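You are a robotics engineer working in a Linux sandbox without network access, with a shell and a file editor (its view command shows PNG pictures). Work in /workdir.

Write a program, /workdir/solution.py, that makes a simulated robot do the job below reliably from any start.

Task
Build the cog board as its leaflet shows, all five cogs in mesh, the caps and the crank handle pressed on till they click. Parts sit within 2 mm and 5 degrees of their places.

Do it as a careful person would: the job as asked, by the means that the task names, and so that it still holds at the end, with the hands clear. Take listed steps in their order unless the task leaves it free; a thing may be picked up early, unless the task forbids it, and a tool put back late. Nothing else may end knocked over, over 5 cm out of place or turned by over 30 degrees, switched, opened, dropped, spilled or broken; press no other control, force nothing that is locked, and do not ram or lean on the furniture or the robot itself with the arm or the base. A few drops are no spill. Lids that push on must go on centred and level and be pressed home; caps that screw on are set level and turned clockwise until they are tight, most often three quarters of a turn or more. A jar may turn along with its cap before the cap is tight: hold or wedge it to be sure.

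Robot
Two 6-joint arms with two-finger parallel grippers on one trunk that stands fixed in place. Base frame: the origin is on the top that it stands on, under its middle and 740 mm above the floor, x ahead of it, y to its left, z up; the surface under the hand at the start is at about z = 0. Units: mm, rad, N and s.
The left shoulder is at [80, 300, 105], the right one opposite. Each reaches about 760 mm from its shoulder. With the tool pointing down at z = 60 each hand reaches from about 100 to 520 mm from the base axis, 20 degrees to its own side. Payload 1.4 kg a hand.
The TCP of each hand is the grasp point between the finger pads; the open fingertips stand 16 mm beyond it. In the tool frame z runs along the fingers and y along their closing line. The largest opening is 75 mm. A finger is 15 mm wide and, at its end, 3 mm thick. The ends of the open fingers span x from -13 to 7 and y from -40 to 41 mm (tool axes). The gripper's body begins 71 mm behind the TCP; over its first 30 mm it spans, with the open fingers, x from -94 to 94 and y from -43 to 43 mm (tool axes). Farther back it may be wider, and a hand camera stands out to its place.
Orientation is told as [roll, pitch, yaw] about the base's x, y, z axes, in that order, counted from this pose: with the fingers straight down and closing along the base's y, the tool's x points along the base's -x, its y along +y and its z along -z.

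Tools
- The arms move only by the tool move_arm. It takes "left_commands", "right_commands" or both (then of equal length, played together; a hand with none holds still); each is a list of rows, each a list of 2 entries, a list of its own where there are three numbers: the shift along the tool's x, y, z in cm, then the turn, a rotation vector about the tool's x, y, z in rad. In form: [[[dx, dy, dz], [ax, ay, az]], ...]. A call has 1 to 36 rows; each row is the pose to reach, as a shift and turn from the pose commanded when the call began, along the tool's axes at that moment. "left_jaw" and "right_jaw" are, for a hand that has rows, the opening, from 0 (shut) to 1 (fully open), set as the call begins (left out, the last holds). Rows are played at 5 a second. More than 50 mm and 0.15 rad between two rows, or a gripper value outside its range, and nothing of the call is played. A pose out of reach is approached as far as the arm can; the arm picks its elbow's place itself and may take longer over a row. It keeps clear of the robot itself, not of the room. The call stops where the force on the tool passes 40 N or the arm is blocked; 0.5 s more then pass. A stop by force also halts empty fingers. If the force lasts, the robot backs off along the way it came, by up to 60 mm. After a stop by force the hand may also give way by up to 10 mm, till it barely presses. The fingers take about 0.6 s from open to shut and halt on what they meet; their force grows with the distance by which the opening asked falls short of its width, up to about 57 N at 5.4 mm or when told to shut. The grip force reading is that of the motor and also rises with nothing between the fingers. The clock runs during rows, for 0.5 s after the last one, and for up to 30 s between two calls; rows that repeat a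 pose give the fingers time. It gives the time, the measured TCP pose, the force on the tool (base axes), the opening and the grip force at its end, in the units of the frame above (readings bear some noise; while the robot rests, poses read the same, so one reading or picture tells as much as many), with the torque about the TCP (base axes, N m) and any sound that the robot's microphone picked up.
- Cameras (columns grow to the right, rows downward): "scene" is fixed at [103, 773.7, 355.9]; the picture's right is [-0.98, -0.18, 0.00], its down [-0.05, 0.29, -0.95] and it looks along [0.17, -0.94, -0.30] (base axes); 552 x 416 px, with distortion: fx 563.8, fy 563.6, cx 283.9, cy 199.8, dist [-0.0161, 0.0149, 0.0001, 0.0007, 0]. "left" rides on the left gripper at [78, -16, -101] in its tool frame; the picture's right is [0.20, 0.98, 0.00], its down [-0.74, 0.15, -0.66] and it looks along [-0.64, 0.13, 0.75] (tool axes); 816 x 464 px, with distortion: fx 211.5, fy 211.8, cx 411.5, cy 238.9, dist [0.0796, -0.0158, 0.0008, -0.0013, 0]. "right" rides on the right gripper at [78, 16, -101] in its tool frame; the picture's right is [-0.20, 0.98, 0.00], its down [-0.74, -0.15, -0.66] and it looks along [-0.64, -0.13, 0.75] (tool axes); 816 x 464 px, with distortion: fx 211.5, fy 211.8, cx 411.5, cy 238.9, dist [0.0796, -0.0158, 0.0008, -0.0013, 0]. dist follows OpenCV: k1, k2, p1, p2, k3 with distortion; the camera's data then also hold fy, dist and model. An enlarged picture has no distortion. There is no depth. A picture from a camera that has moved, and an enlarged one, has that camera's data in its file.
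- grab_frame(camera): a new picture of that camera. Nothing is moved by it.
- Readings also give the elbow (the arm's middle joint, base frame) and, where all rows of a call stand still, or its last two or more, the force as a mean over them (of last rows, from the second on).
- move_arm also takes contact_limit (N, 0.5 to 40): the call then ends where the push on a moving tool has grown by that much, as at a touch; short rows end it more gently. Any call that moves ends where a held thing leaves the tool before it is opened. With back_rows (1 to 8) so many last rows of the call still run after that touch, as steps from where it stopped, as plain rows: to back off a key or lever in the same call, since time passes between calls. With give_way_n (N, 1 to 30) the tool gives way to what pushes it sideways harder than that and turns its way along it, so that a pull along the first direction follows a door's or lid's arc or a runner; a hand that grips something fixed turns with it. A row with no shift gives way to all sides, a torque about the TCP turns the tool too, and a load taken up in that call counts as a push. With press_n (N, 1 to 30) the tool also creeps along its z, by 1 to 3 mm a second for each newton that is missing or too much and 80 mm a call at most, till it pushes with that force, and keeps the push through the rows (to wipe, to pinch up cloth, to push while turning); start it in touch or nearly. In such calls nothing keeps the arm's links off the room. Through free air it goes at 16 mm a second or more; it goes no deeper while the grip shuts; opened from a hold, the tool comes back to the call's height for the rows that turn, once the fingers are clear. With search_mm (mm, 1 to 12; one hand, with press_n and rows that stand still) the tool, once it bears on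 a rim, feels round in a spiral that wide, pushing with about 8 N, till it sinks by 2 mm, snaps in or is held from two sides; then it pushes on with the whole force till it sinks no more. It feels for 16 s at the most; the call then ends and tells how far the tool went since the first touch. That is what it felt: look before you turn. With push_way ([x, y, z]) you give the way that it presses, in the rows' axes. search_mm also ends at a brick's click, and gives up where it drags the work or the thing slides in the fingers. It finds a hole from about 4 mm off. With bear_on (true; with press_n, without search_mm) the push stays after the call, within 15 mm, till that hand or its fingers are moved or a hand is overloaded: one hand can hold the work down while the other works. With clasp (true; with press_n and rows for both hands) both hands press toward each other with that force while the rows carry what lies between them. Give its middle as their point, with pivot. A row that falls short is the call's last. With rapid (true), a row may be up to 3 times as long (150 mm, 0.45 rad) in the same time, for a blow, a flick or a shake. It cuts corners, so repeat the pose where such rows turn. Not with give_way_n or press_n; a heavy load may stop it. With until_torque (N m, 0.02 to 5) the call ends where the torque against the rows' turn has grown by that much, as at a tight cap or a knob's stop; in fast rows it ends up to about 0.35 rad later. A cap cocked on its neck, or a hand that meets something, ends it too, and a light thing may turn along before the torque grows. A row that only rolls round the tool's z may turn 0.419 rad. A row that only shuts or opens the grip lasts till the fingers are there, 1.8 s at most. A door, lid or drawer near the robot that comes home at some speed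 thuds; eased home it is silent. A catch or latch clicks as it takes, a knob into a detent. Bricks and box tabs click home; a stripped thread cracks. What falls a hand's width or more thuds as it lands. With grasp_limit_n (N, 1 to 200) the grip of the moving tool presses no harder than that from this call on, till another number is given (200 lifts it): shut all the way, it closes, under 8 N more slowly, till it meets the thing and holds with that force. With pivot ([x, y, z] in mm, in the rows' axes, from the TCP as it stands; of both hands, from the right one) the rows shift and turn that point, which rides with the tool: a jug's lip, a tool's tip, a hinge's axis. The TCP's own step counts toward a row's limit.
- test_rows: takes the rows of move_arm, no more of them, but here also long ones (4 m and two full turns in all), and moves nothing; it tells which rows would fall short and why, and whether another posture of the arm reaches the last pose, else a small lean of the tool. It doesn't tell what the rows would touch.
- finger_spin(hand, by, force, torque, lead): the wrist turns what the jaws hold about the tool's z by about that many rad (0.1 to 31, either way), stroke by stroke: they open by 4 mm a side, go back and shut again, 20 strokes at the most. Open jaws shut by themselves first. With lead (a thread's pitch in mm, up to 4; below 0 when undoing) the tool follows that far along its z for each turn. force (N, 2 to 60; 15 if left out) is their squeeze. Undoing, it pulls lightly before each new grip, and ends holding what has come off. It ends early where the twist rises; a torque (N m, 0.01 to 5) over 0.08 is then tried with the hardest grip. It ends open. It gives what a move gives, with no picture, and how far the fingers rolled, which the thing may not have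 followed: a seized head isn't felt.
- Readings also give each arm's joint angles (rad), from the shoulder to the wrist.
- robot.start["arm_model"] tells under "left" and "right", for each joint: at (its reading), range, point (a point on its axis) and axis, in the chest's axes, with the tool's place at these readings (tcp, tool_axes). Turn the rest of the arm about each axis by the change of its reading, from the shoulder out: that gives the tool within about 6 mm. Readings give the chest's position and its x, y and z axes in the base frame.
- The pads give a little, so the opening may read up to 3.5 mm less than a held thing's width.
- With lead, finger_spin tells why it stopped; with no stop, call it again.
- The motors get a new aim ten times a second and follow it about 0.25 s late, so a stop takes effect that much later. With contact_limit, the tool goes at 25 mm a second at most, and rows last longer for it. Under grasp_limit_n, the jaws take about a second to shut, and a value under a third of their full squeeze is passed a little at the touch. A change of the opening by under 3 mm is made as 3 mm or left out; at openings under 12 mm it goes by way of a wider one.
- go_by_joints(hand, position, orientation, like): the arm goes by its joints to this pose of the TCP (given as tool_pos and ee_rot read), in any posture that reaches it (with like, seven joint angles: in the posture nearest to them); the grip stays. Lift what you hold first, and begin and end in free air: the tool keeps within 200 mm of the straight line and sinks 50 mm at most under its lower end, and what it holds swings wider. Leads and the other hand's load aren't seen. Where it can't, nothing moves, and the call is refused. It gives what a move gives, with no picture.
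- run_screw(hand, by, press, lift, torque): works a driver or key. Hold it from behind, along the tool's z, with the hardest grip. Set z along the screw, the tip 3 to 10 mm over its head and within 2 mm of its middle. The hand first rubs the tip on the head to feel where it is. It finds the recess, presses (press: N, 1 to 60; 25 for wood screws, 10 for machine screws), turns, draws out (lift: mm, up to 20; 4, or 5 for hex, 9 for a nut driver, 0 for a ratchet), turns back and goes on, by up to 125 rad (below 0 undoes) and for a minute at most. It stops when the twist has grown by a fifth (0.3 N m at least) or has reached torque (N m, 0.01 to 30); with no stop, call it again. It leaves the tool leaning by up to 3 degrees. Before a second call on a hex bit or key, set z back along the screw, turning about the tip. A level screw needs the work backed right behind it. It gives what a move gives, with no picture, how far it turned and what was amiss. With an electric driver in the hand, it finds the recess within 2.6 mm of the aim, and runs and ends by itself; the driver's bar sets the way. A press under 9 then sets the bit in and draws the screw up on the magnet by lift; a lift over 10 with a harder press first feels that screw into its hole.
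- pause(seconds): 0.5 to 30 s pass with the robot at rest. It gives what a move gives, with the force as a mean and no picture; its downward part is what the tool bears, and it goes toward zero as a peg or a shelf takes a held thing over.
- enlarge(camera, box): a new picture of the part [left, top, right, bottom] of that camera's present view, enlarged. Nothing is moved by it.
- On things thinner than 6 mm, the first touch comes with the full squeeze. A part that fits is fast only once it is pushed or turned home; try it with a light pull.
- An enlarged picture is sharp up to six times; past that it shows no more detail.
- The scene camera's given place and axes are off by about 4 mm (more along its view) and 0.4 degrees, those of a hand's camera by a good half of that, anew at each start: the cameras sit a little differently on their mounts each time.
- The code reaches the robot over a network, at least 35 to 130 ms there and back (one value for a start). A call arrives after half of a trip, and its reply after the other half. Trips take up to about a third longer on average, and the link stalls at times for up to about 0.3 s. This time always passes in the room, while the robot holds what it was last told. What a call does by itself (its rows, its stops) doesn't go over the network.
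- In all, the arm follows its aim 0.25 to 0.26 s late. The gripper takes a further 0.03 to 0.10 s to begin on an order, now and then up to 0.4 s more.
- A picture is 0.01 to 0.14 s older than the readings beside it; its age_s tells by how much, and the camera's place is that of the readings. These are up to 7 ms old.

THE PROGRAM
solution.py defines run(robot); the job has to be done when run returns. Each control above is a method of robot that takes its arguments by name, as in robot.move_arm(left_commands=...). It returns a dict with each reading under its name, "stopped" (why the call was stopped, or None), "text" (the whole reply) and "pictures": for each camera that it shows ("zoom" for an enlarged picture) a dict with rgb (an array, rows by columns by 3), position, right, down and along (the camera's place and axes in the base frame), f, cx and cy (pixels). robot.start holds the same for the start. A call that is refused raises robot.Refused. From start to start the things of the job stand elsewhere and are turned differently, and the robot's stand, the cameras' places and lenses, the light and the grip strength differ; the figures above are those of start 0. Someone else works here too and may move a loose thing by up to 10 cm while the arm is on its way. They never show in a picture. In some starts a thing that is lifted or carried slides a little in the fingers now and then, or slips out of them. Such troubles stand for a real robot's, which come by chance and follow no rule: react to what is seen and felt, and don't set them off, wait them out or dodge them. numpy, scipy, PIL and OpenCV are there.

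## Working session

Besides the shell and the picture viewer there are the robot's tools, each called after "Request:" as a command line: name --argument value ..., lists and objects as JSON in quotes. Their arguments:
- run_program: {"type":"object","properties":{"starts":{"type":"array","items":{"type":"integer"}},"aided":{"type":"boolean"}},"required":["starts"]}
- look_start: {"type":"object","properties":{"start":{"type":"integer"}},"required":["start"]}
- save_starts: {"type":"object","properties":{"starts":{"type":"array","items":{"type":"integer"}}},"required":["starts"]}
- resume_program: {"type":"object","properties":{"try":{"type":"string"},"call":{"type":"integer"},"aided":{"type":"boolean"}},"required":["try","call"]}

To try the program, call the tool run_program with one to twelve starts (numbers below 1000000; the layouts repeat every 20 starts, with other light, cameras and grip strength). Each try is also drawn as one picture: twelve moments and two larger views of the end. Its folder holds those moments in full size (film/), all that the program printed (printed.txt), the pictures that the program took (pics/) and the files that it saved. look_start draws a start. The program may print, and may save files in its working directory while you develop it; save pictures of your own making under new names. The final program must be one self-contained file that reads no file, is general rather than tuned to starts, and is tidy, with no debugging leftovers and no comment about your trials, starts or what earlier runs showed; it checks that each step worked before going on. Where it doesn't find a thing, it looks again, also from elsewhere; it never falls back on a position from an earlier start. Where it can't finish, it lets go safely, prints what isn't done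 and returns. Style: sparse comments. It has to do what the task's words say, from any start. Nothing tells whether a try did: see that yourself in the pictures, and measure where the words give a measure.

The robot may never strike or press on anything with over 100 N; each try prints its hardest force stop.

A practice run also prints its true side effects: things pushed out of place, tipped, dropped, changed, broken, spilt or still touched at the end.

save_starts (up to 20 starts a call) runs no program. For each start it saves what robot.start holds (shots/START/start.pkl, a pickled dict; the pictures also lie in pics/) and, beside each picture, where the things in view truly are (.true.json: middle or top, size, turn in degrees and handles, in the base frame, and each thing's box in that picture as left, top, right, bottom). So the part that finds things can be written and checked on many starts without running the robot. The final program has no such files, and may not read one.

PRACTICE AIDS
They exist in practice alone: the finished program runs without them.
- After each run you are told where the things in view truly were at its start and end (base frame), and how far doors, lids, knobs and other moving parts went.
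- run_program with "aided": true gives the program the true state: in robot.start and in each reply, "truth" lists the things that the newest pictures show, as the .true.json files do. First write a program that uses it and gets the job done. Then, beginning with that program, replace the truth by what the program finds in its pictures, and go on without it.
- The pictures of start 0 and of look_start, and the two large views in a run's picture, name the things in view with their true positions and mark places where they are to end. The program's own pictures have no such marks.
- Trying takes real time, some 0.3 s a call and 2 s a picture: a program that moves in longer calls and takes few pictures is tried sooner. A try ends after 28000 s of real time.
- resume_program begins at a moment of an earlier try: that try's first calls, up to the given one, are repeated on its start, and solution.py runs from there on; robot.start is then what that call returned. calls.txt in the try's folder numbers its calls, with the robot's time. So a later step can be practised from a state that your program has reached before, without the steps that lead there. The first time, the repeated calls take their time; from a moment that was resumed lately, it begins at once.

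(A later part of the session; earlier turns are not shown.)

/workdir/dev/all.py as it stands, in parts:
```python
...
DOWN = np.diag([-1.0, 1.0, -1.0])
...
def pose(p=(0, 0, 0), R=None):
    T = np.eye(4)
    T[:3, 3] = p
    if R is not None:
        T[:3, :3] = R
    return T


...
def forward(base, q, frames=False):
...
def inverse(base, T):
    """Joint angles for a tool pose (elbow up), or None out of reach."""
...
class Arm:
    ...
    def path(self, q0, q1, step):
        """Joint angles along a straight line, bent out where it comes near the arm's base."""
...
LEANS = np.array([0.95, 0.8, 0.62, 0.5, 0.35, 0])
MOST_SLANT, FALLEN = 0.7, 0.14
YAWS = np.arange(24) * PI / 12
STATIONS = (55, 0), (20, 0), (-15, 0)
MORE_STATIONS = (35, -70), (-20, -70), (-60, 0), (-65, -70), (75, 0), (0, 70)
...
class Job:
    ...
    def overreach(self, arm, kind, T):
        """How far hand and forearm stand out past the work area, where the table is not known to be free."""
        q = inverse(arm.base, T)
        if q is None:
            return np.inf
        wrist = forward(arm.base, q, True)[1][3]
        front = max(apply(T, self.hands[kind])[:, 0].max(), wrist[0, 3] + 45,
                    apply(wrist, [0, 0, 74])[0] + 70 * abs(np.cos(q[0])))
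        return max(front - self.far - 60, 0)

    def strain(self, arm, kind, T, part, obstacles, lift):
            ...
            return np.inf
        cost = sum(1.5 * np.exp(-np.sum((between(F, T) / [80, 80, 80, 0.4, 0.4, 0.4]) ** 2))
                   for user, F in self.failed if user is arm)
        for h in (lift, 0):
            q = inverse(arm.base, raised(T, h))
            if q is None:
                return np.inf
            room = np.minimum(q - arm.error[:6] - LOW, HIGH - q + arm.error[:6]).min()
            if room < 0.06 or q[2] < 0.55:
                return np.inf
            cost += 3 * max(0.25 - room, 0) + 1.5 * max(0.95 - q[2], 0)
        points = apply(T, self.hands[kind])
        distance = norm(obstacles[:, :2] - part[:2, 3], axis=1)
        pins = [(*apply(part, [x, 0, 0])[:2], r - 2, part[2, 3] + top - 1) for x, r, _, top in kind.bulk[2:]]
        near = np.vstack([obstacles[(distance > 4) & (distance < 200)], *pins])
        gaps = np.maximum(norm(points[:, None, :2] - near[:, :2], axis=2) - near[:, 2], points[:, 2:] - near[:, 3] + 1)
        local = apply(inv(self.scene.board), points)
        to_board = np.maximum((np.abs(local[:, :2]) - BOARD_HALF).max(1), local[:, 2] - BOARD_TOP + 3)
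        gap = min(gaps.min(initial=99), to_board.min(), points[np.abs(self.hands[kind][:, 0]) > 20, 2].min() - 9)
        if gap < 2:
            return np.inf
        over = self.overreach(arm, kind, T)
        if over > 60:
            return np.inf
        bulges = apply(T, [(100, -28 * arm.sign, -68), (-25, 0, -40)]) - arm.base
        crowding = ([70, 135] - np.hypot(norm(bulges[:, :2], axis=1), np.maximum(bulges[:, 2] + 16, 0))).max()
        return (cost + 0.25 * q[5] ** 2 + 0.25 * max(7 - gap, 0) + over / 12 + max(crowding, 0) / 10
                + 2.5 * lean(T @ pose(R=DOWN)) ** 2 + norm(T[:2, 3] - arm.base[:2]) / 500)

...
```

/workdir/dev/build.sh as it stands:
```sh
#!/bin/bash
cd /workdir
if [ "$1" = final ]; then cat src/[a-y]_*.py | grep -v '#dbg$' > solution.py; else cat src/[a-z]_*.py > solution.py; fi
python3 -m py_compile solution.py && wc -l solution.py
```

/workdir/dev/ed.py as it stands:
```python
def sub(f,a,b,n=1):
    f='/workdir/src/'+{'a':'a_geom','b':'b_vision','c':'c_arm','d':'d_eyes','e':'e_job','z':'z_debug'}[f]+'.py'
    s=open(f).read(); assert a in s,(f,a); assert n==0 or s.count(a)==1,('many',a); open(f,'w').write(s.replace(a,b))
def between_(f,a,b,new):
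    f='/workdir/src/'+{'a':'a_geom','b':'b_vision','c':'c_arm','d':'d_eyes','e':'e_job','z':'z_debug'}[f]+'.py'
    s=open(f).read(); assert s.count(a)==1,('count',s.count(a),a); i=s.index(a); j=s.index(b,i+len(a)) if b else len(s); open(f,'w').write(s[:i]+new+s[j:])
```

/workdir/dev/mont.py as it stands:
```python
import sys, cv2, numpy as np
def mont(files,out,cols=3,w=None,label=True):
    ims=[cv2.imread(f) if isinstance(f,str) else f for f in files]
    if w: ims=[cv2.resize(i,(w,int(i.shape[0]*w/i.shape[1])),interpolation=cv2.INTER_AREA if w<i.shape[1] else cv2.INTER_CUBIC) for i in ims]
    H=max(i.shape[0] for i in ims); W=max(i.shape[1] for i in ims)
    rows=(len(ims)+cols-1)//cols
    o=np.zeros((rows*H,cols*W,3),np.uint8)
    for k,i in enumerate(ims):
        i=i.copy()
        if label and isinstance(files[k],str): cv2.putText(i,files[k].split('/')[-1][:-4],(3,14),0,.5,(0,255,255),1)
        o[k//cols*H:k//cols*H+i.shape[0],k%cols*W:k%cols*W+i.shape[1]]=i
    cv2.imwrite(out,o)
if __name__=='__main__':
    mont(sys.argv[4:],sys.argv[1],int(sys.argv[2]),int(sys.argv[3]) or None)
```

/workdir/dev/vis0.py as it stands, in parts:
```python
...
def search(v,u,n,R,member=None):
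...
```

```bash
cd /workdir/runs; grep -H " spot " 0[23]*/log.txt | cut -c1-120 | tail -70; echo; ls -d 034* 033*; grep -n "SETBACK\|leant\|spot\|route" 034*121/log.txt | cut -c1-260 | tail -50
```

```text
020_start101/log.txt:[364 454s] spot [ 90. 120.   2.]
020_start104/log.txt:[401 588s] spot [ 90. -80.   2.]
021_start101/log.txt:[399 522s] spot [110.   60.    9.2] lean 1.24 slant 1.24
021_start101/log.txt:[422 570s] spot [110.     0.     3.25] lean 0.17 slant 0.97
021_start103/log.txt:[155 195s] spot [110.  -80.    2.3] lean 0.00 slant 0.04
021_start103/log.txt:[416 557s] spot [110.   0.   2.] lean 0.00 slant 0.41
023_start102/log.txt:[133 196s] spot [130.    0.    2.3] lean 0.00 slant 0.04
023_start102/log.txt:[802 1218s] spot [ 90.   -80.     3.74] lean 0.23 slant 1.03
023_start102/log.txt:[828 1271s] spot [170.    60.     3.27] lean 0.17 slant 0.97
023_start105/log.txt:[302 421s] spot [90.   80.    5.36] lean 0.34 slant 0.84
024_start1008/log.txt:[92 76s] spot [ 90.  120.    2.3] lean 0.00 slant 0.00
024_start1013/log.txt:[104 130s] spot [110.    0.    2.3] lean 0.00 slant 0.14
025_start104/log.txt:[663 1078s] spot [ 90.   -80.     3.27] lean 0.17 slant 0.97
025_start105/log.txt:[77 115s] spot [150.  140.    2.3] lean 0.00 slant 0.04
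025_start105/log.txt:[329 440s] spot [110.     0.     4.92] lean 0.30 slant 0.92
026_start203/log.txt:[349 456s] spot [110.   0.   2.] lean 0.00 slant 0.42
026_start210/log.txt:[102 118s] spot [  90.  -100.     2.3] lean 0.00 slant 0.35
027_start228/log.txt:[92 78s] spot [ 90.  120.    2.3] lean 0.00 slant 0.01
028_start106/log.txt:[161 221s] spot [110.    80.     2.31] lean 0.00 slant 0.14
030_start303/log.txt:[346 463s] spot [110.   0.   2.] lean 0.00 slant 0.42
031_start108/log.txt:[93 79s] spot [ 90.  100.    2.3] lean 0.00 slant 0.01
032_start110/log.txt:[152 175s] spot [ 110.  -100.     2.3] lean 0.00 slant 0.36
033_start101/log.txt:[372 456s] spot [ 110.   -120.      9.45] lean 1.37 slant 1.37
033_start101/log.txt:[407 499s] spot [110.   -80.     9.47] lean 1.40 slant 1.40
033_start101/log.txt:[435 524s] spot [110.  -80.   10.5] lean 1.55 slant 1.55
033_start101/log.txt:[466 548s] spot [110.   -80.    10.52] lean 1.55 slant 1.55
033_start101/log.txt:[498 574s] spot [110.   -80.    10.48] lean 1.55 slant 1.55
033_start101/log.txt:[524 598s] spot [110.   -80.    10.54] lean 1.55 slant 1.55
033_start101/log.txt:[559 626s] spot [110.   -80.    10.63] lean 1.56 slant 1.56
033_start101/log.txt:[585 651s] spot [110.   -80.    10.34] lean 1.54 slant 1.54
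033_start101/log.txt:[611 675s] spot [110.   -80.    10.43] lean 1.55 slant 1.55
033_start101/log.txt:[642 700s] spot [110.   -80.    10.26] lean 1.54 slant 1.54
033_start101/log.txt:[673 725s] spot [110.   -80.    10.38] lean 1.55 slant 1.55
033_start101/log.txt:[699 750s] spot [110.  -80.   10.4] lean 1.55 slant 1.55
033_start101/log.txt:[727 776s] spot [110.   -80.    10.41] lean 1.55 slant 1.55
033_start101/log.txt:[756 802s] spot [110.   -80.    10.37] lean 1.55 slant 1.55
033_start105/log.txt:[75 100s] spot [150.  140.    2.3] lean 0.00 slant 0.05
033_start105/log.txt:[343 453s] spot [90.  80.   5.2] lean 0.33 slant 0.83
034_start121/log.txt:[290 360s] spot [110.   100.     5.62] lean 0.37 slant 0.87
034_start121/log.txt:[412 522s] spot [110.   -80.     9.12] lean 1.22 slant 1.22
034_start122/log.txt:[333 455s] spot [ 410.  -180.    12.5] lean 1.61 slant 1.61
034_start122/log.txt:[362 504s] spot [130.   -40.     5.48] lean 0.36 slant 0.86
034_start123/log.txt:[394 509s] spot [110. -20.   2.] lean 0.00 slant 0.00
034_start128/log.txt:[353 441s] spot [130.   -60.     4.89] lean 0.29 slant 0.91
034_start128/log.txt:[362 463s] spot [170.   -40.     5.04] lean 0.31 slant 0.93
034_start128/log.txt:[429 568s] spot [210.   -60.     3.34] lean 0.18 slant 0.98

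033_start101
033_start102
033_start105
033_start109
034_start121
034_start122
034_start123
034_start128
304:[422 544s] REPLY None ['the right forearm leant on something, up to 6 N'] 32.40
308:[428 544s] route handle 16.3 left 15 0.42 [107.29 -91.64  10.6 ]
310:[429 546s] SETBACK the right arm was stopped: out of reach
311:[433 551s] REPLY None ["right hand out of reach, approached as far as the arm can: row 2 (row 2: the arm would meet the robot's body; short by 3.0 mm and 0.14 rad)", 'the right forearm leant on something, up to 4 N'] 74.90
312:[433 551s] SETBACK the right arm was stopped: out of reach
313:[434 552s] REPLY None ['the right forearm leant on something, up to 5 N'] 74.90
314:[437 555s] REPLY None ["right hand out of reach, approached as far as the arm can: row 2 (row 2: the arm would meet the robot's body; short by 2.0 mm and 0.14 rad)", 'the right forearm leant on something, up to 6 N'] 74.90
315:[437 555s] SETBACK the right arm was stopped: out of reach
316:[438 557s] REPLY None ['the right forearm leant on something, up to 7 N'] 74.90
317:[441 560s] REPLY None ["right hand out of reach, approached as far as the arm can: row 2 (row 2: the arm would meet the robot's body; short by 3.0 mm and 0.14 rad)", 'the right forearm leant on something, up to 7 N'] 74.90
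318:[441 560s] SETBACK the right arm was stopped: out of reach
319:[442 561s] REPLY None ['the right forearm leant on something, up to 6 N'] 74.90
320:[445 564s] REPLY None ["right hand out of reach, approached as far as the arm can: row 1 (row 1: the arm would meet the robot's body; short by 1.0 mm and 0.052 rad)", 'the right forearm leant on something, up to 6 N'] 74.90
321:[445 564s] SETBACK the right arm was stopped: out of reach
322:[446 565s] REPLY None ['the right forearm leant on something, up to 6 N'] 74.90
323:[449 568s] REPLY None ["right hand out of reach, approached as far as the arm can: row 2 (row 2: the arm would meet the robot's body; short by 3.0 mm and 0.157 rad)", 'the right forearm leant on something, up to 6 N'] 74.90
324:[449 568s] SETBACK the right arm was stopped: out of reach
325:[450 570s] REPLY None ['the right forearm leant on something, up to 9 N'] 74.90
326:[453 573s] REPLY None ["right hand out of reach, approached as far as the arm can: row 2 (row 2: the arm would meet the robot's body; short by 3.0 mm and 0.157 rad)", 'the right forearm leant on something, up to 8 N'] 74.90
327:[453 573s] SETBACK the right arm was stopped: out of reach
328:[454 574s] REPLY None ['the right forearm leant on something, up to 8 N'] 74.90
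329:[457 577s] REPLY None ["right hand out of reach, approached as far as the arm can: row 2 (row 2: the arm would meet the robot's body; short by 3.0 mm and 0.157 rad)", 'the right forearm leant on something, up to 8 N'] 74.90
330:[457 577s] SETBACK the right arm was stopped: out of reach
331:[458 579s] REPLY None ['the right forearm leant on something, up to 8 N'] 74.90
332:[461 582s] REPLY None ["right hand out of reach, approached as far as the arm can: row 1 (row 1: the arm would meet the robot's body; short by 1.0 mm and 0.052 rad)", 'the right forearm leant on something, up to 9 N'] 74.90
333:[461 582s] SETBACK the right arm was stopped: out of reach
334:[462 583s] REPLY None ['the right forearm leant on something, up to 10 N'] 74.90
335:[465 586s] REPLY None ["right hand out of reach, approached as far as the arm can: row 1 (row 1: the arm would meet the robot's body; short by 1.0 mm and 0.052 rad)", 'the right forearm leant on something, up to 10 N'] 74.90
336:[465 586s] SETBACK the right arm was stopped: out of reach
337:[466 587s] REPLY None ['the right forearm leant on something, up to 10 N'] 74.90
338:[469 590s] REPLY None ["right hand out of reach, approached as far as the arm can: row 1 (row 1: the arm would meet the robot's body; short by 1.0 mm and 0.052 rad)", 'the right forearm leant on something, up to 11 N'] 74.90
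339:[469 590s] SETBACK the right arm was stopped: out of reach
340:[470 592s] REPLY None ['the right forearm leant on something, up to 9 N'] 74.90
341:[473 594s] REPLY None ["right hand out of reach, approached as far as the arm can: row 1 (row 1: the arm would meet the robot's body; short by 2.0 mm and 0.087 rad)", 'the right forearm leant on something, up to 7 N'] 74.90
342:[473 594s] SETBACK the right arm was stopped: out of reach
343:[474 596s] REPLY None ['the right forearm leant on something, up to 7 N'] 74.90
344:[477 599s] REPLY None ["right hand out of reach, approached as far as the arm can: row 1 (row 1: the arm would meet the robot's body; short by 2.0 mm and 0.07 rad)", 'the right forearm leant on something, up to 7 N'] 74.90
345:[477 599s] SETBACK the right arm was stopped: out of reach
346:[478 600s] REPLY None ['the right forearm leant on something, up to 8 N'] 74.90
347:[481 603s] REPLY None ["right hand out of reach, approached as far as the arm can: row 1 (row 1: the arm would meet the robot's body; short by 2.0 mm and 0.07 rad)", 'the right forearm leant on something, up to 7 N'] 74.90
348:[481 603s] SETBACK the right arm was stopped: out of reach
349:[482 604s] REPLY None ['the right forearm leant on something, up to 9 N'] 74.90
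350:[485 607s] REPLY None ["right hand out of reach, approached as far as the arm can: row 1 (row 1: the arm would meet the robot's body; short by 2.0 mm and 0.087 rad)", 'the right forearm leant on something, up to 8 N'] 74.90
351:[485 607s] SETBACK the right arm was stopped: out of reach
352:[486 609s] REPLY None ['the right forearm leant on something, up to 8 N'] 74.90
353:[489 612s] REPLY None ["right hand out of reach, approached as far as the arm can: row 1 (row 1: the arm would meet the robot's body; short by 2.0 mm and 0.087 rad)", 'the right forearm leant on something, up to 7 N'] 74.90
354:[489 612s] SETBACK the right arm was stopped: out of reach
355:[490 613s] REPLY None ['the right forearm leant on something, up to 7 N'] 74.90
356:[493 616s] REPLY None ["right hand out of reach, approached as far as the arm can: row 1 (row 1: the arm would meet the robot's body; short by 3.0 mm and 0.087 rad)", 'the right forearm leant on something, up to 7 N'] 74.90
357:[493 616s] SETBACK the right arm was stopped: out of reach
```

```bash
cd /workdir/dev; cat t30.py; python3 t30.py 034_start121 right 408 442; sed -n 290,312p ../runs/034_start121/log.txt | cut -c1-220
```

```text
from lib import *
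from lib import _extra
R=Run(sys.argv[1]); side=sys.argv[2]
for n in range(int(sys.argv[3]),int(sys.argv[4])):
    name,kw,out=R.calls[n-1]
    rows=kw.get(side+'_commands')
    print(n,name,len(rows) if rows else '',kw.get(side+'_jaw',''),out.get('time_s'),out.get(side+'_tool_pos'),out.get(side+'_ee_rot'),out.get(side+'_ft_force'),out.get(side+'_width'),out.get('stopped'),_extra(out['text'])[:3] if name!='test_rows' else '')
408 test_rows 3  None None None None None None 
409 test_rows 3  None None None None None None 
410 test_rows 3  None None None None None None 
411 test_rows 3  None None None None None None 
412 test_rows 3  None None None None None None 
413 move_arm 36  532.3 [100.5, -114.1, 46.6] [0.094, -0.064, -2.837] [0.0, -0.4, 1.2] 16.3 None []
414 move_arm 3  533.4 [100.4, -113.2, 40.3] [0.091, -0.063, -2.836] [0.1, 0.5, 1.2] 16.3 None []
415 enlarge   None None None None None None ['4.09 times; it has an f, cx and cy of its own']
416 move_arm 2  534.5 [96.9, -113.8, 36.8] [0.082, -0.068, -2.847] [0.2, 0.1, 0.4] 16.3 None []
417 move_arm 5  536.0 [97.3, -115.7, 26.2] [0.091, -0.068, -2.85] [-1.0, -0.8, 6.1] 16.3 None []
418 move_arm 2  537.0 [97.3, -115.8, 26.4] [0.091, -0.068, -2.85] [0.6, 0.2, 1.1] 16.3 None []
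419 move_arm 4 0.56 538.5 [97.5, -115.9, 26.5] [0.091, -0.068, -2.85] [0.3, 0.3, 0.6] 42.2 None []
420 move_arm 8  540.7 [98.0, -114.1, 107.5] [0.075, -0.066, -2.848] [0.7, -0.1, -0.5] 42.2 None []
421 test_rows 3  None None None None None None 
422 move_arm 12 0.4266666666666667 543.8 [101.6, -109.3, 107.1] [0.166, 0.6, -2.758] [0.4, 0.7, 1.8] 32.4 None ['the right forearm leant on something, up to 6 N']
423 grab_frame   None None None None None None ['taken']
424 enlarge   None None None None None None ['5.09 times; it has an f, cx and cy of its own']
425 test_rows 3  None None None None None None 
426 test_rows 3  None None None None None None 
427 test_rows 3  None None None None None None 
428 test_rows 3  None None None None None None 
429 move_arm 36 1.0 546.5 [118.6, -114.0, 111.3] [0.089, 0.566, -3.032] [0.0, -1.1, -0.9] 74.9 None ["right hand out of reach, approached as far as the arm can: row 7 (row 7: the arm would meet the robot's body; short by 9.0 mm and 0.122 rad)"]
430 move_arm 4 1.0 547.9 [118.6, -114.2, 111.4] [0.089, 0.566, -3.032] [0.0, -2.1, -1.0] 74.9 None []
431 move_arm 4  549.2 [119.9, -118.1, 117.7] [0.12, 0.571, -3.017] [0.9, -2.2, -0.8] 74.9 None []
432 go_by_joints   550.0 [120.2, -117.9, 118.2] [0.121, 0.574, -3.014] [0.9, 0.4, 0.2] 74.9 None []
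433 move_arm 20 1.0 550.9 [119.7, -120.5, 118.0] [0.113, 0.571, -3.049] [-1.0, -2.8, -0.4] 74.9 None ["right hand out of reach, approached as far as the arm can: row 2 (row 2: the arm would meet the robot's body; short by 3.0 mm and 0.14 rad)", 'the right forearm leant on something, up to 4 N']
434 move_arm 4 1.0 552.3 [119.8, -120.7, 118.3] [0.115, 0.571, -3.047] [-1.1, -2.2, -1.3] 74.9 None ['the right forearm leant on something, up to 5 N']
435 move_arm 4  553.6 [120.3, -121.9, 119.2] [0.122, 0.572, -3.044] [-0.4, -2.7, -2.1] 74.9 None ['the right forearm leant on something, up to 6 N']
436 go_by_joints   554.4 [120.5, -121.8, 119.6] [0.122, 0.574, -3.04] [-0.2, 0.3, 0.0] 74.9 None ['the right forearm leant on something, up to 5 N']
437 move_arm 20 1.0 555.4 [120.0, -124.3, 119.4] [0.113, 0.571, -3.075] [-0.9, -2.7, -1.9] 74.9 None ["right hand out of reach, approached as far as the arm can: row 2 (row 2: the arm would meet the robot's body; short by 2.0 mm and 0.14 rad)", 'the right forearm leant on something, up to 6 N']
438 move_arm 4 1.0 556.8 [120.0, -124.5, 119.5] [0.115, 0.571, -3.075] [-0.6, -3.4, -1.3] 74.9 None ['the right forearm leant on something, up to 7 N']
439 move_arm 4  558.1 [120.1, -124.7, 119.7] [0.115, 0.571, -3.075] [-1.6, -2.5, -1.0] 74.9 None ['the right forearm leant on something, up to 7 N']
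440 go_by_joints   558.9 [120.0, -124.6, 119.9] [0.115, 0.573, -3.072] [-0.7, 0.3, -0.3] 74.9 None ['the right forearm leant on something, up to 6 N']
441 move_arm 20 1.0 559.8 [119.7, -128.0, 120.7] [0.117, 0.569, -3.101] [-1.2, -3.0, -1.8] 74.9 None ["right hand out of reach, approached as far as the arm can: row 2 (row 2: the arm would meet the robot's body; short by 3.0 mm and 0.14 rad)", 'the right forearm leant on something, up to 7 N']
[385 482s] measure handle 0.98 [251] [ 390.72 -336.66    5.04] lean 0.8 [0.05 0.12 0.28]
[388 486s] grip handle 16.30 [ 9.29 -0.42 42.22]
[389 490s] TESTDROP handle [ 390.62 -336.25  100.  ] 0.80
[391 494s] SETBACK test drop
[398 505s] board right True [88  0  0] [88  0  0] doubt 2.4 surprise 1.0 [0.25 0.24 0.47]
[398 505s] route handle 16.9 right 315 -0.35 [ 299.97 -311.23   10.97]
[401 510s] measure handle 0.98 [232] [ 296.25 -311.7    14.47] lean 89.8 [0.08 0.25 0.43]
[403 514s] measure handle 0.97 [289] [ 295.15 -311.72   14.07] lean 89.8 [0.08 0.21 0.37]
[405 516s] grip handle 16.30 [28.93 -4.21 20.33]
[407 522s] board right True [108  25   0] [128  25   0] doubt 1.7 surprise 1.2 [0.18 0.15 0.28]
[412 522s] spot [110.   -80.     9.12] lean 1.22 slant 1.22
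[415 533s] load handle 0.98 [197] surprise 2.5 [ 2.62 -0.32  1.04 -0.06  0.14 -0.37] [0.06 0.16 0.29]
[417 536s] rest [109.84 -81.06   7.74] lean 69.7 [-1.  -0.8  6.1]
[421 541s] route handle 8.9 right 195 -0.62 [110.   -80.     9.12]
[422 544s] REPLY None ['the right forearm leant on something, up to 6 N'] 32.40
[424 544s] measure handle 0.85 [146] [107.22 -91.44  10.93] lean 89.9 [0.09 0.09 0.58]
[424 544s] measure handle 0.51 [147] [  62.76 -101.19    9.02] lean 86.6 [0.14 0.29 1.11]
[424 544s] measure handle 0.97 [145] [107.29 -91.64  10.6 ] lean 89.8 [0.1  0.09 0.9 ]
[428 544s] route handle 16.3 left 15 0.42 [107.29 -91.64  10.6 ]
[429 546s] REPLY None ["right hand out of reach, approached as far as the arm can: row 7 (row 7: the arm would meet the robot's body; short by 9.0 mm and 0.122 rad)"] 74.90
[429 546s] SETBACK the right arm was stopped: out of reach
[433 551s] REPLY None ["right hand out of reach, approached as far as the arm can: row 2 (row 2: the arm would meet the robot's body; short by 3.0 mm and 0.14 rad)", 'the right forearm leant on something, up to 4 N'] 74.
[433 551s] SETBACK the right arm was stopped: out of reach
```

View /workdir/runs/034_start121/film.png

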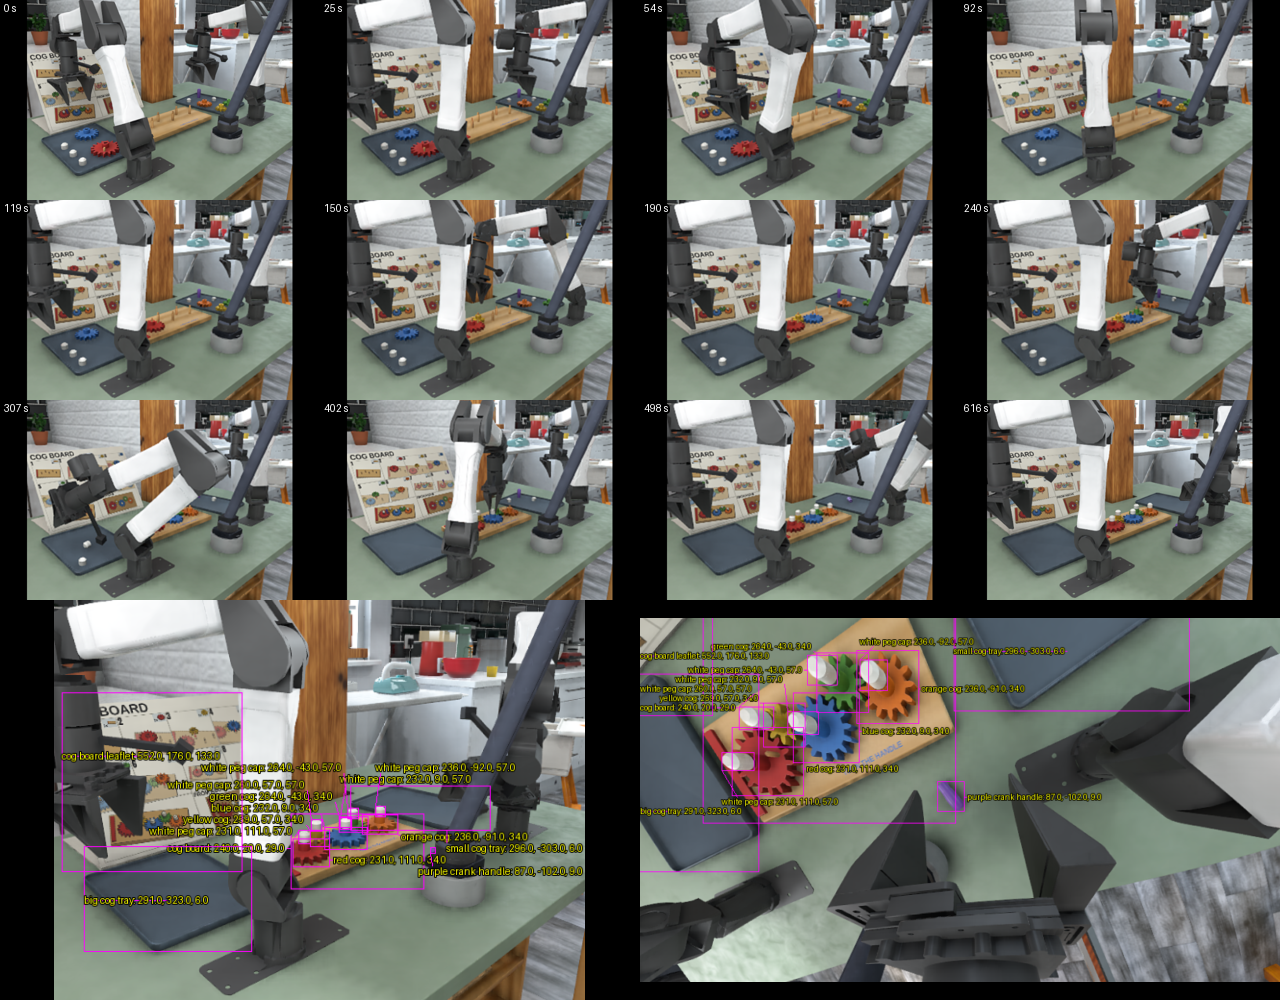

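```bash
cd /workdir/dev; cat > t35.py <<'E'
from lib import *
import os,re
rows=[]
for d in sorted(glob.glob('../runs/02[0-9]*')+glob.glob('../runs/03*')):
    if not os.path.exists(d+'/rec.pkl'): continue
    start,calls=pickle.load(open(d+'/rec.pkl','rb'))
    for n,(name,kw,out) in enumerate(calls,1):
      for side,s in (('left',1),('right',-1)):
        if name!='move_arm' or side+'_commands' not in kw: continue
        base=np.array([60,300*s,105.])
        T=pose(out[side+'_tool_pos'],Rotation.from_euler('xyz',out[side+'_ee_rot']).as_matrix()@DOWN)
        q=inverse(base,T)
        if q is None or T[0,3]>220: continue
        ch=forward(base,q,True)[1]
        m=re.search(r'(\w+) leant on something, up to (\d+)',out['text'])
        rows.append((os.path.basename(d),n,side[0],int(m.group(2)) if m else 0,'meet' in out['text'],*T[:3,3],*ch[2][:3,3],*ch[3][:3,3],*ch[4][:3,3],*np.degrees(q)))
pickle.dump(rows,open('mast.pkl','wb'))
def show(r): print('%-14s %3d %s F%2d %d tool %4d %4d %3d | elbow %4d %4d %4d | wrist %4d %4d %4d| j5 %4d %4d %4d | q %3d %3d %3d %3d %3d %3d'%r)
seen={}
for r in rows:
    if (r[3] or r[4]):
        seen[r[0]]=seen.get(r[0],0)+1
        if seen[r[0]]<4: show(r)
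print()
seen=set()
for r in sorted(rows,key=lambda r:np.hypot(r[11]+0.3*r[13],r[12])):
    if not r[3] and r[0] not in seen and len(seen)<16: seen.add(r[0]); show(r)
E
python3 t35.py
```

```text
020_start101   233 l F 0 1 tool  199  387 110 | elbow  -75  194  287 | wrist  119  346  337| j5  150  370  274 | q  37 -46 138  56  -3   6
033_start101   228 l F 0 1 tool  199  385 110 | elbow  -79  194  284 | wrist  117  343  336| j5  149  367  274 | q  37 -47 138  56  -3   6
034_start121   422 r F 6 0 tool  101 -109 107 | elbow   75 -328  363 | wrist  -37 -115  288| j5  -28 -132  217 | q 117 -11 132  74 -32  76
034_start121   429 r F 0 1 tool  118 -114 111 | elbow   69 -325  364 | wrist  -14  -96  299| j5   -8 -113  227 | q 110 -10 128  75 -29  70
034_start121   433 r F 4 1 tool  119 -120 118 | elbow   68 -324  365 | wrist  -14  -94  304| j5   -7 -113  233 | q 110  -9 127  78 -29  69
034_start128   356 r F 0 1 tool  137  -67  30 | elbow   29 -380  346 | wrist  112 -160  255| j5  126 -122  193 | q  69 -23 148  21   4   6

034_start121   429 r F 0 1 tool  118 -114 111 | elbow   69 -325  364 | wrist  -14  -96  299| j5   -8 -113  227 | q 110 -10 128  75 -29  70
020_start104   419 l F 0 0 tool   73  -83  26 | elbow   69  232  364 | wrist  101    9  249| j5  107  -27  186 | q -81  10 120  18 -22 -31
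034_start123   431 l F 0 0 tool  114  -21  50 | elbow   69  186  351 | wrist   88  -58  290| j5   88  -58  216 | q -85  21  96  62   0 -36
023_start102   182 r F 0 0 tool   86   90 114 | elbow   57 -153  336 | wrist   53   98  356| j5   53  103  282 | q  90  28  70  77   1  58
020_start101   368 r F 0 0 tool  106   91  25 | elbow   72 -246  366 | wrist  119  -40  228| j5  130    7  174 | q  77   7 129   1  19  18
024_start1013  116 l F 0 0 tool  102   -5  40 | elbow   71  230  364 | wrist  108   -6  284| j5  110  -18  211 | q -80  11 110  48   0  11
026_start203   353 r F 0 0 tool  111   -1  49 | elbow   60 -298  368 | wrist   98  -62  285| j5  103  -31  218 | q  80  -3 126  32  -1  -3
030_start303   352 r F 0 0 tool  112    0  50 | elbow   60 -295  368 | wrist   99  -59  287| j5  104  -28  220 | q  80  -3 125  32  -2  -3
025_start105   333 l F 0 0 tool  115    8  18 | elbow   56  322  365 | wrist   91  105  241| j5   98   64  180 | q -80  -9 142  12   3   1
021_start103   420 r F 0 0 tool  112   -3  50 | elbow   60 -298  368 | wrist  100  -63  286| j5  105  -32  219 | q  80  -3 126  32  -1  -3
025_start104   678 r F 0 0 tool   85  -85  43 | elbow   64 -276  368 | wrist  107  -42  282| j5  107  -43  209 | q  79   1 122  56   3  -5
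028_start106   199 r F 0 0 tool  107   68  30 | elbow   76 -194  354 | wrist  112   41  273| j5  115   62  202 | q  81  19 103  41   4   5
026_start210   118 l F 0 0 tool   89 -104  38 | elbow   69  137  326 | wrist   83 -110  281| j5   83 -121  209 | q -86  32  81  57  -1 -15
021_start101   437 l F 0 0 tool  110   -5  45 | elbow   72  227  363 | wrist  115   -9  288| j5  117  -21  216 | q -79  11 109  49   0   1
031_start108    99 l F 0 0 tool   90  119  30 | elbow   62  290  368 | wrist  115   65  267| j5  114   69  193 | q -76  -2 129  56  -2   4
033_start105   360 r F 0 0 tool  103   72  25 | elbow   73 -129  321 | wrist   93  116  265| j5   93  115  191 | q  85  35  81  63   0  21
```

```bash
cd /workdir/dev; python3 - <<'E'
from ed import *
sub('e','''        return max(front - self.far - 60, 0)''','''        return max(front - self.far - 55, 0)''')
sub('e','''        if over > 60:
            return np.inf''','''        if over > 65:
            return np.inf''')
sub('e','''+ over / 12 +''','''+ over / 9 +''')
sub('e','''            if room < 0.06 or q[2] < 0.55:''','''            if room < 0.06 or q[2] < 0.55 or -arm.sign * q[0] > MOST_SWING:''')
sub('e','''MOST_SLANT, FALLEN = 0.7, 0.14
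''','''MOST_SLANT, FALLEN = 0.7, 0.14
MOST_SWING = 1.62  # farther in, the wrist meets the mast between the arms
''')
E
./build.sh; python3 t34.py 2 | cut -c1-250 | sed 's/best[^|]*|/|/g'
```

```text
1959 solution.py
 0 far 138 | bl c2.6 t0.42 f182 | or c1.1 t0.00 f164 | cap (138 -255) c2.2 r y  0 t0.42 f(191, 191, 191) | han (138 -345) c2.4 r y  0 t0.42 f(191, 191, 191) |
 1 far 137 | bl c1.7 t0.30 f181 | or c1.1 t0.00 f167 | cap (137 -267) c2.2 r y  0 t0.42 f(190, 190, 190) | han (149 -356) c3.5 r y  0 t0.42 f(202, 202, 202) |
 2 far 145 | bl c2.6 t0.42 f182 | or c1.1 t0.00 f171 | cap (145 -265) c2.2 r y  0 t0.42 f(198, 198, 198) | han (153 -354) c3.2 r y  0 t0.42 f(206, 206, 206) |
 3 far 137 | bl c1.6 t0.00 f191 | or c1.5 t0.15 f145 | cap (137 -266) c2.6 r y  0 t0.42 f(190, 190, 190) | han (141 -356) c10.2 r y105 t-0.62 f(190, 190, 190) |
 4 far 144 | bl c1.9 t0.30 f192 | or c1.2 t0.00 f165 | cap (144 -246) c2.2 r y270 t0.00 f(204, 204, 204) | han (159 -334) c4.1 r y  0 t0.42 f(212, 212, 212) |
 5 far 149 | bl c2.6 t0.42 f182 | or c1.1 t0.00 f178 | cap (153 -278) c2.5 r y  0 t0.42 f(206, 206, 206) | han (149 -368) c2.5 r y  0 t0.42 f(202, 202, 202) |
 6 far 144 | bl c1.9 t0.15 f192 | or c1.2 t0.00 f174 | cap (144 -247) c2.3 r y  0 t0.42 f(197, 197, 197) | han (150 -337) c3.0 r y  0 t0.42 f(203, 203, 203) |
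 7 far 153 | bl c2.6 t0.42 f182 | or c1.1 t0.00 f180 | cap (155 -276) c2.3 r y  0 t0.42 f(208, 208, 208) | han (153 -366) c2.5 r y  0 t0.42 f(206, 206, 206) |
 8 far 144 | bl c1.5 t0.15 f192 | or c1.3 t0.15 f159 | cap (153 -285) c3.1 r y  0 t0.42 f(206, 206, 206) | han (144 -374) c2.5 r y  0 t0.42 f(197, 197, 197) |
 9 far 148 | bl c1.8 t0.15 f201 | or c1.2 t0.00 f180 | cap (150 -265) c2.3 r y  0 t0.42 f(203, 203, 203) | han (148 -355) c2.5 r y  0 t0.42 f(201, 201, 201) |
10 far 148 | bl c1.5 t0.15 f202 | or c1.3 t0.15 f151 | cap (148 -280) c2.4 r y  0 t0.42 f(201, 201, 201) | han (148 -370) c2.5 r y  0 t0.42 f(201, 201, 201) |
11 far 160 | bl c1.8 t0.15 f204 | or c1.3 t0.00 f199 | cap (169 -266) c3.1 r y  0 t0.42 f(222, 222, 222) | han (160 -356) c2.5 r y  0 t0.42 f(213, 213, 213) |
12 far 148 | bl c2.6 t0.42 f182 | or c1.1 t0.00 f183 | cap (158 -282) c3.2 r y  0 t0.42 f(211, 211, 211) | han (148 -372) c2.5 r y  0 t0.42 f(201, 201, 201) |
13 far 149 | bl c1.8 t0.15 f201 | or c1.2 t0.00 f179 | cap (149 -238) c2.3 r y  0 t0.42 f(202, 202, 202) | han (149 -328) c2.5 r y  0 t0.42 f(202, 202, 202) |
14 far 161 | bl c1.8 t0.15 f204 | or c1.2 t0.00 f192 | cap (161 -257) c2.3 r y  0 t0.42 f(214, 214, 214) | han (168 -346) c3.1 r y  0 t0.42 f(221, 221, 221) |
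15 far 158 | bl c1.5 t0.15 f202 | or c1.4 t0.15 f164 | cap (158 -250) c2.4 r y  0 t0.42 f(211, 211, 211) | han (160 -340) c2.6 r y  0 t0.42 f(213, 213, 213) |
16 far 138 | bl c2.1 t0.30 f190 | or c1.1 t0.00 f166 | cap (138 -255) c2.2 r y  0 t0.42 f(191, 191, 191) | han (138 -345) c2.4 r y  0 t0.42 f(191, 191, 191) |
17 far 159 | bl c1.5 t0.15 f202 | or c1.4 t0.15 f177 | cap (171 -276) c3.5 r y  0 t0.42 f(224, 224, 224) | han (159 -366) c2.6 r y  0 t0.42 f(212, 212, 212) |
18 far 143 | bl c1.6 t0.15 f193 | or c1.1 t0.00 f170 | cap (143 -268) c2.2 r y  0 t0.42 f(196, 196, 196) | han (143 -358) c2.4 r y  0 t0.42 f(196, 196, 196) |
19 far 155 | bl c1.9 t0.30 f192 | or c1.3 t0.00 f176 | cap (155 -251) c2.3 r y  0 t0.42 f(208, 208, 208) | han (169 -340) c4.0 r y  0 t0.42 f(222, 222, 222) |
```

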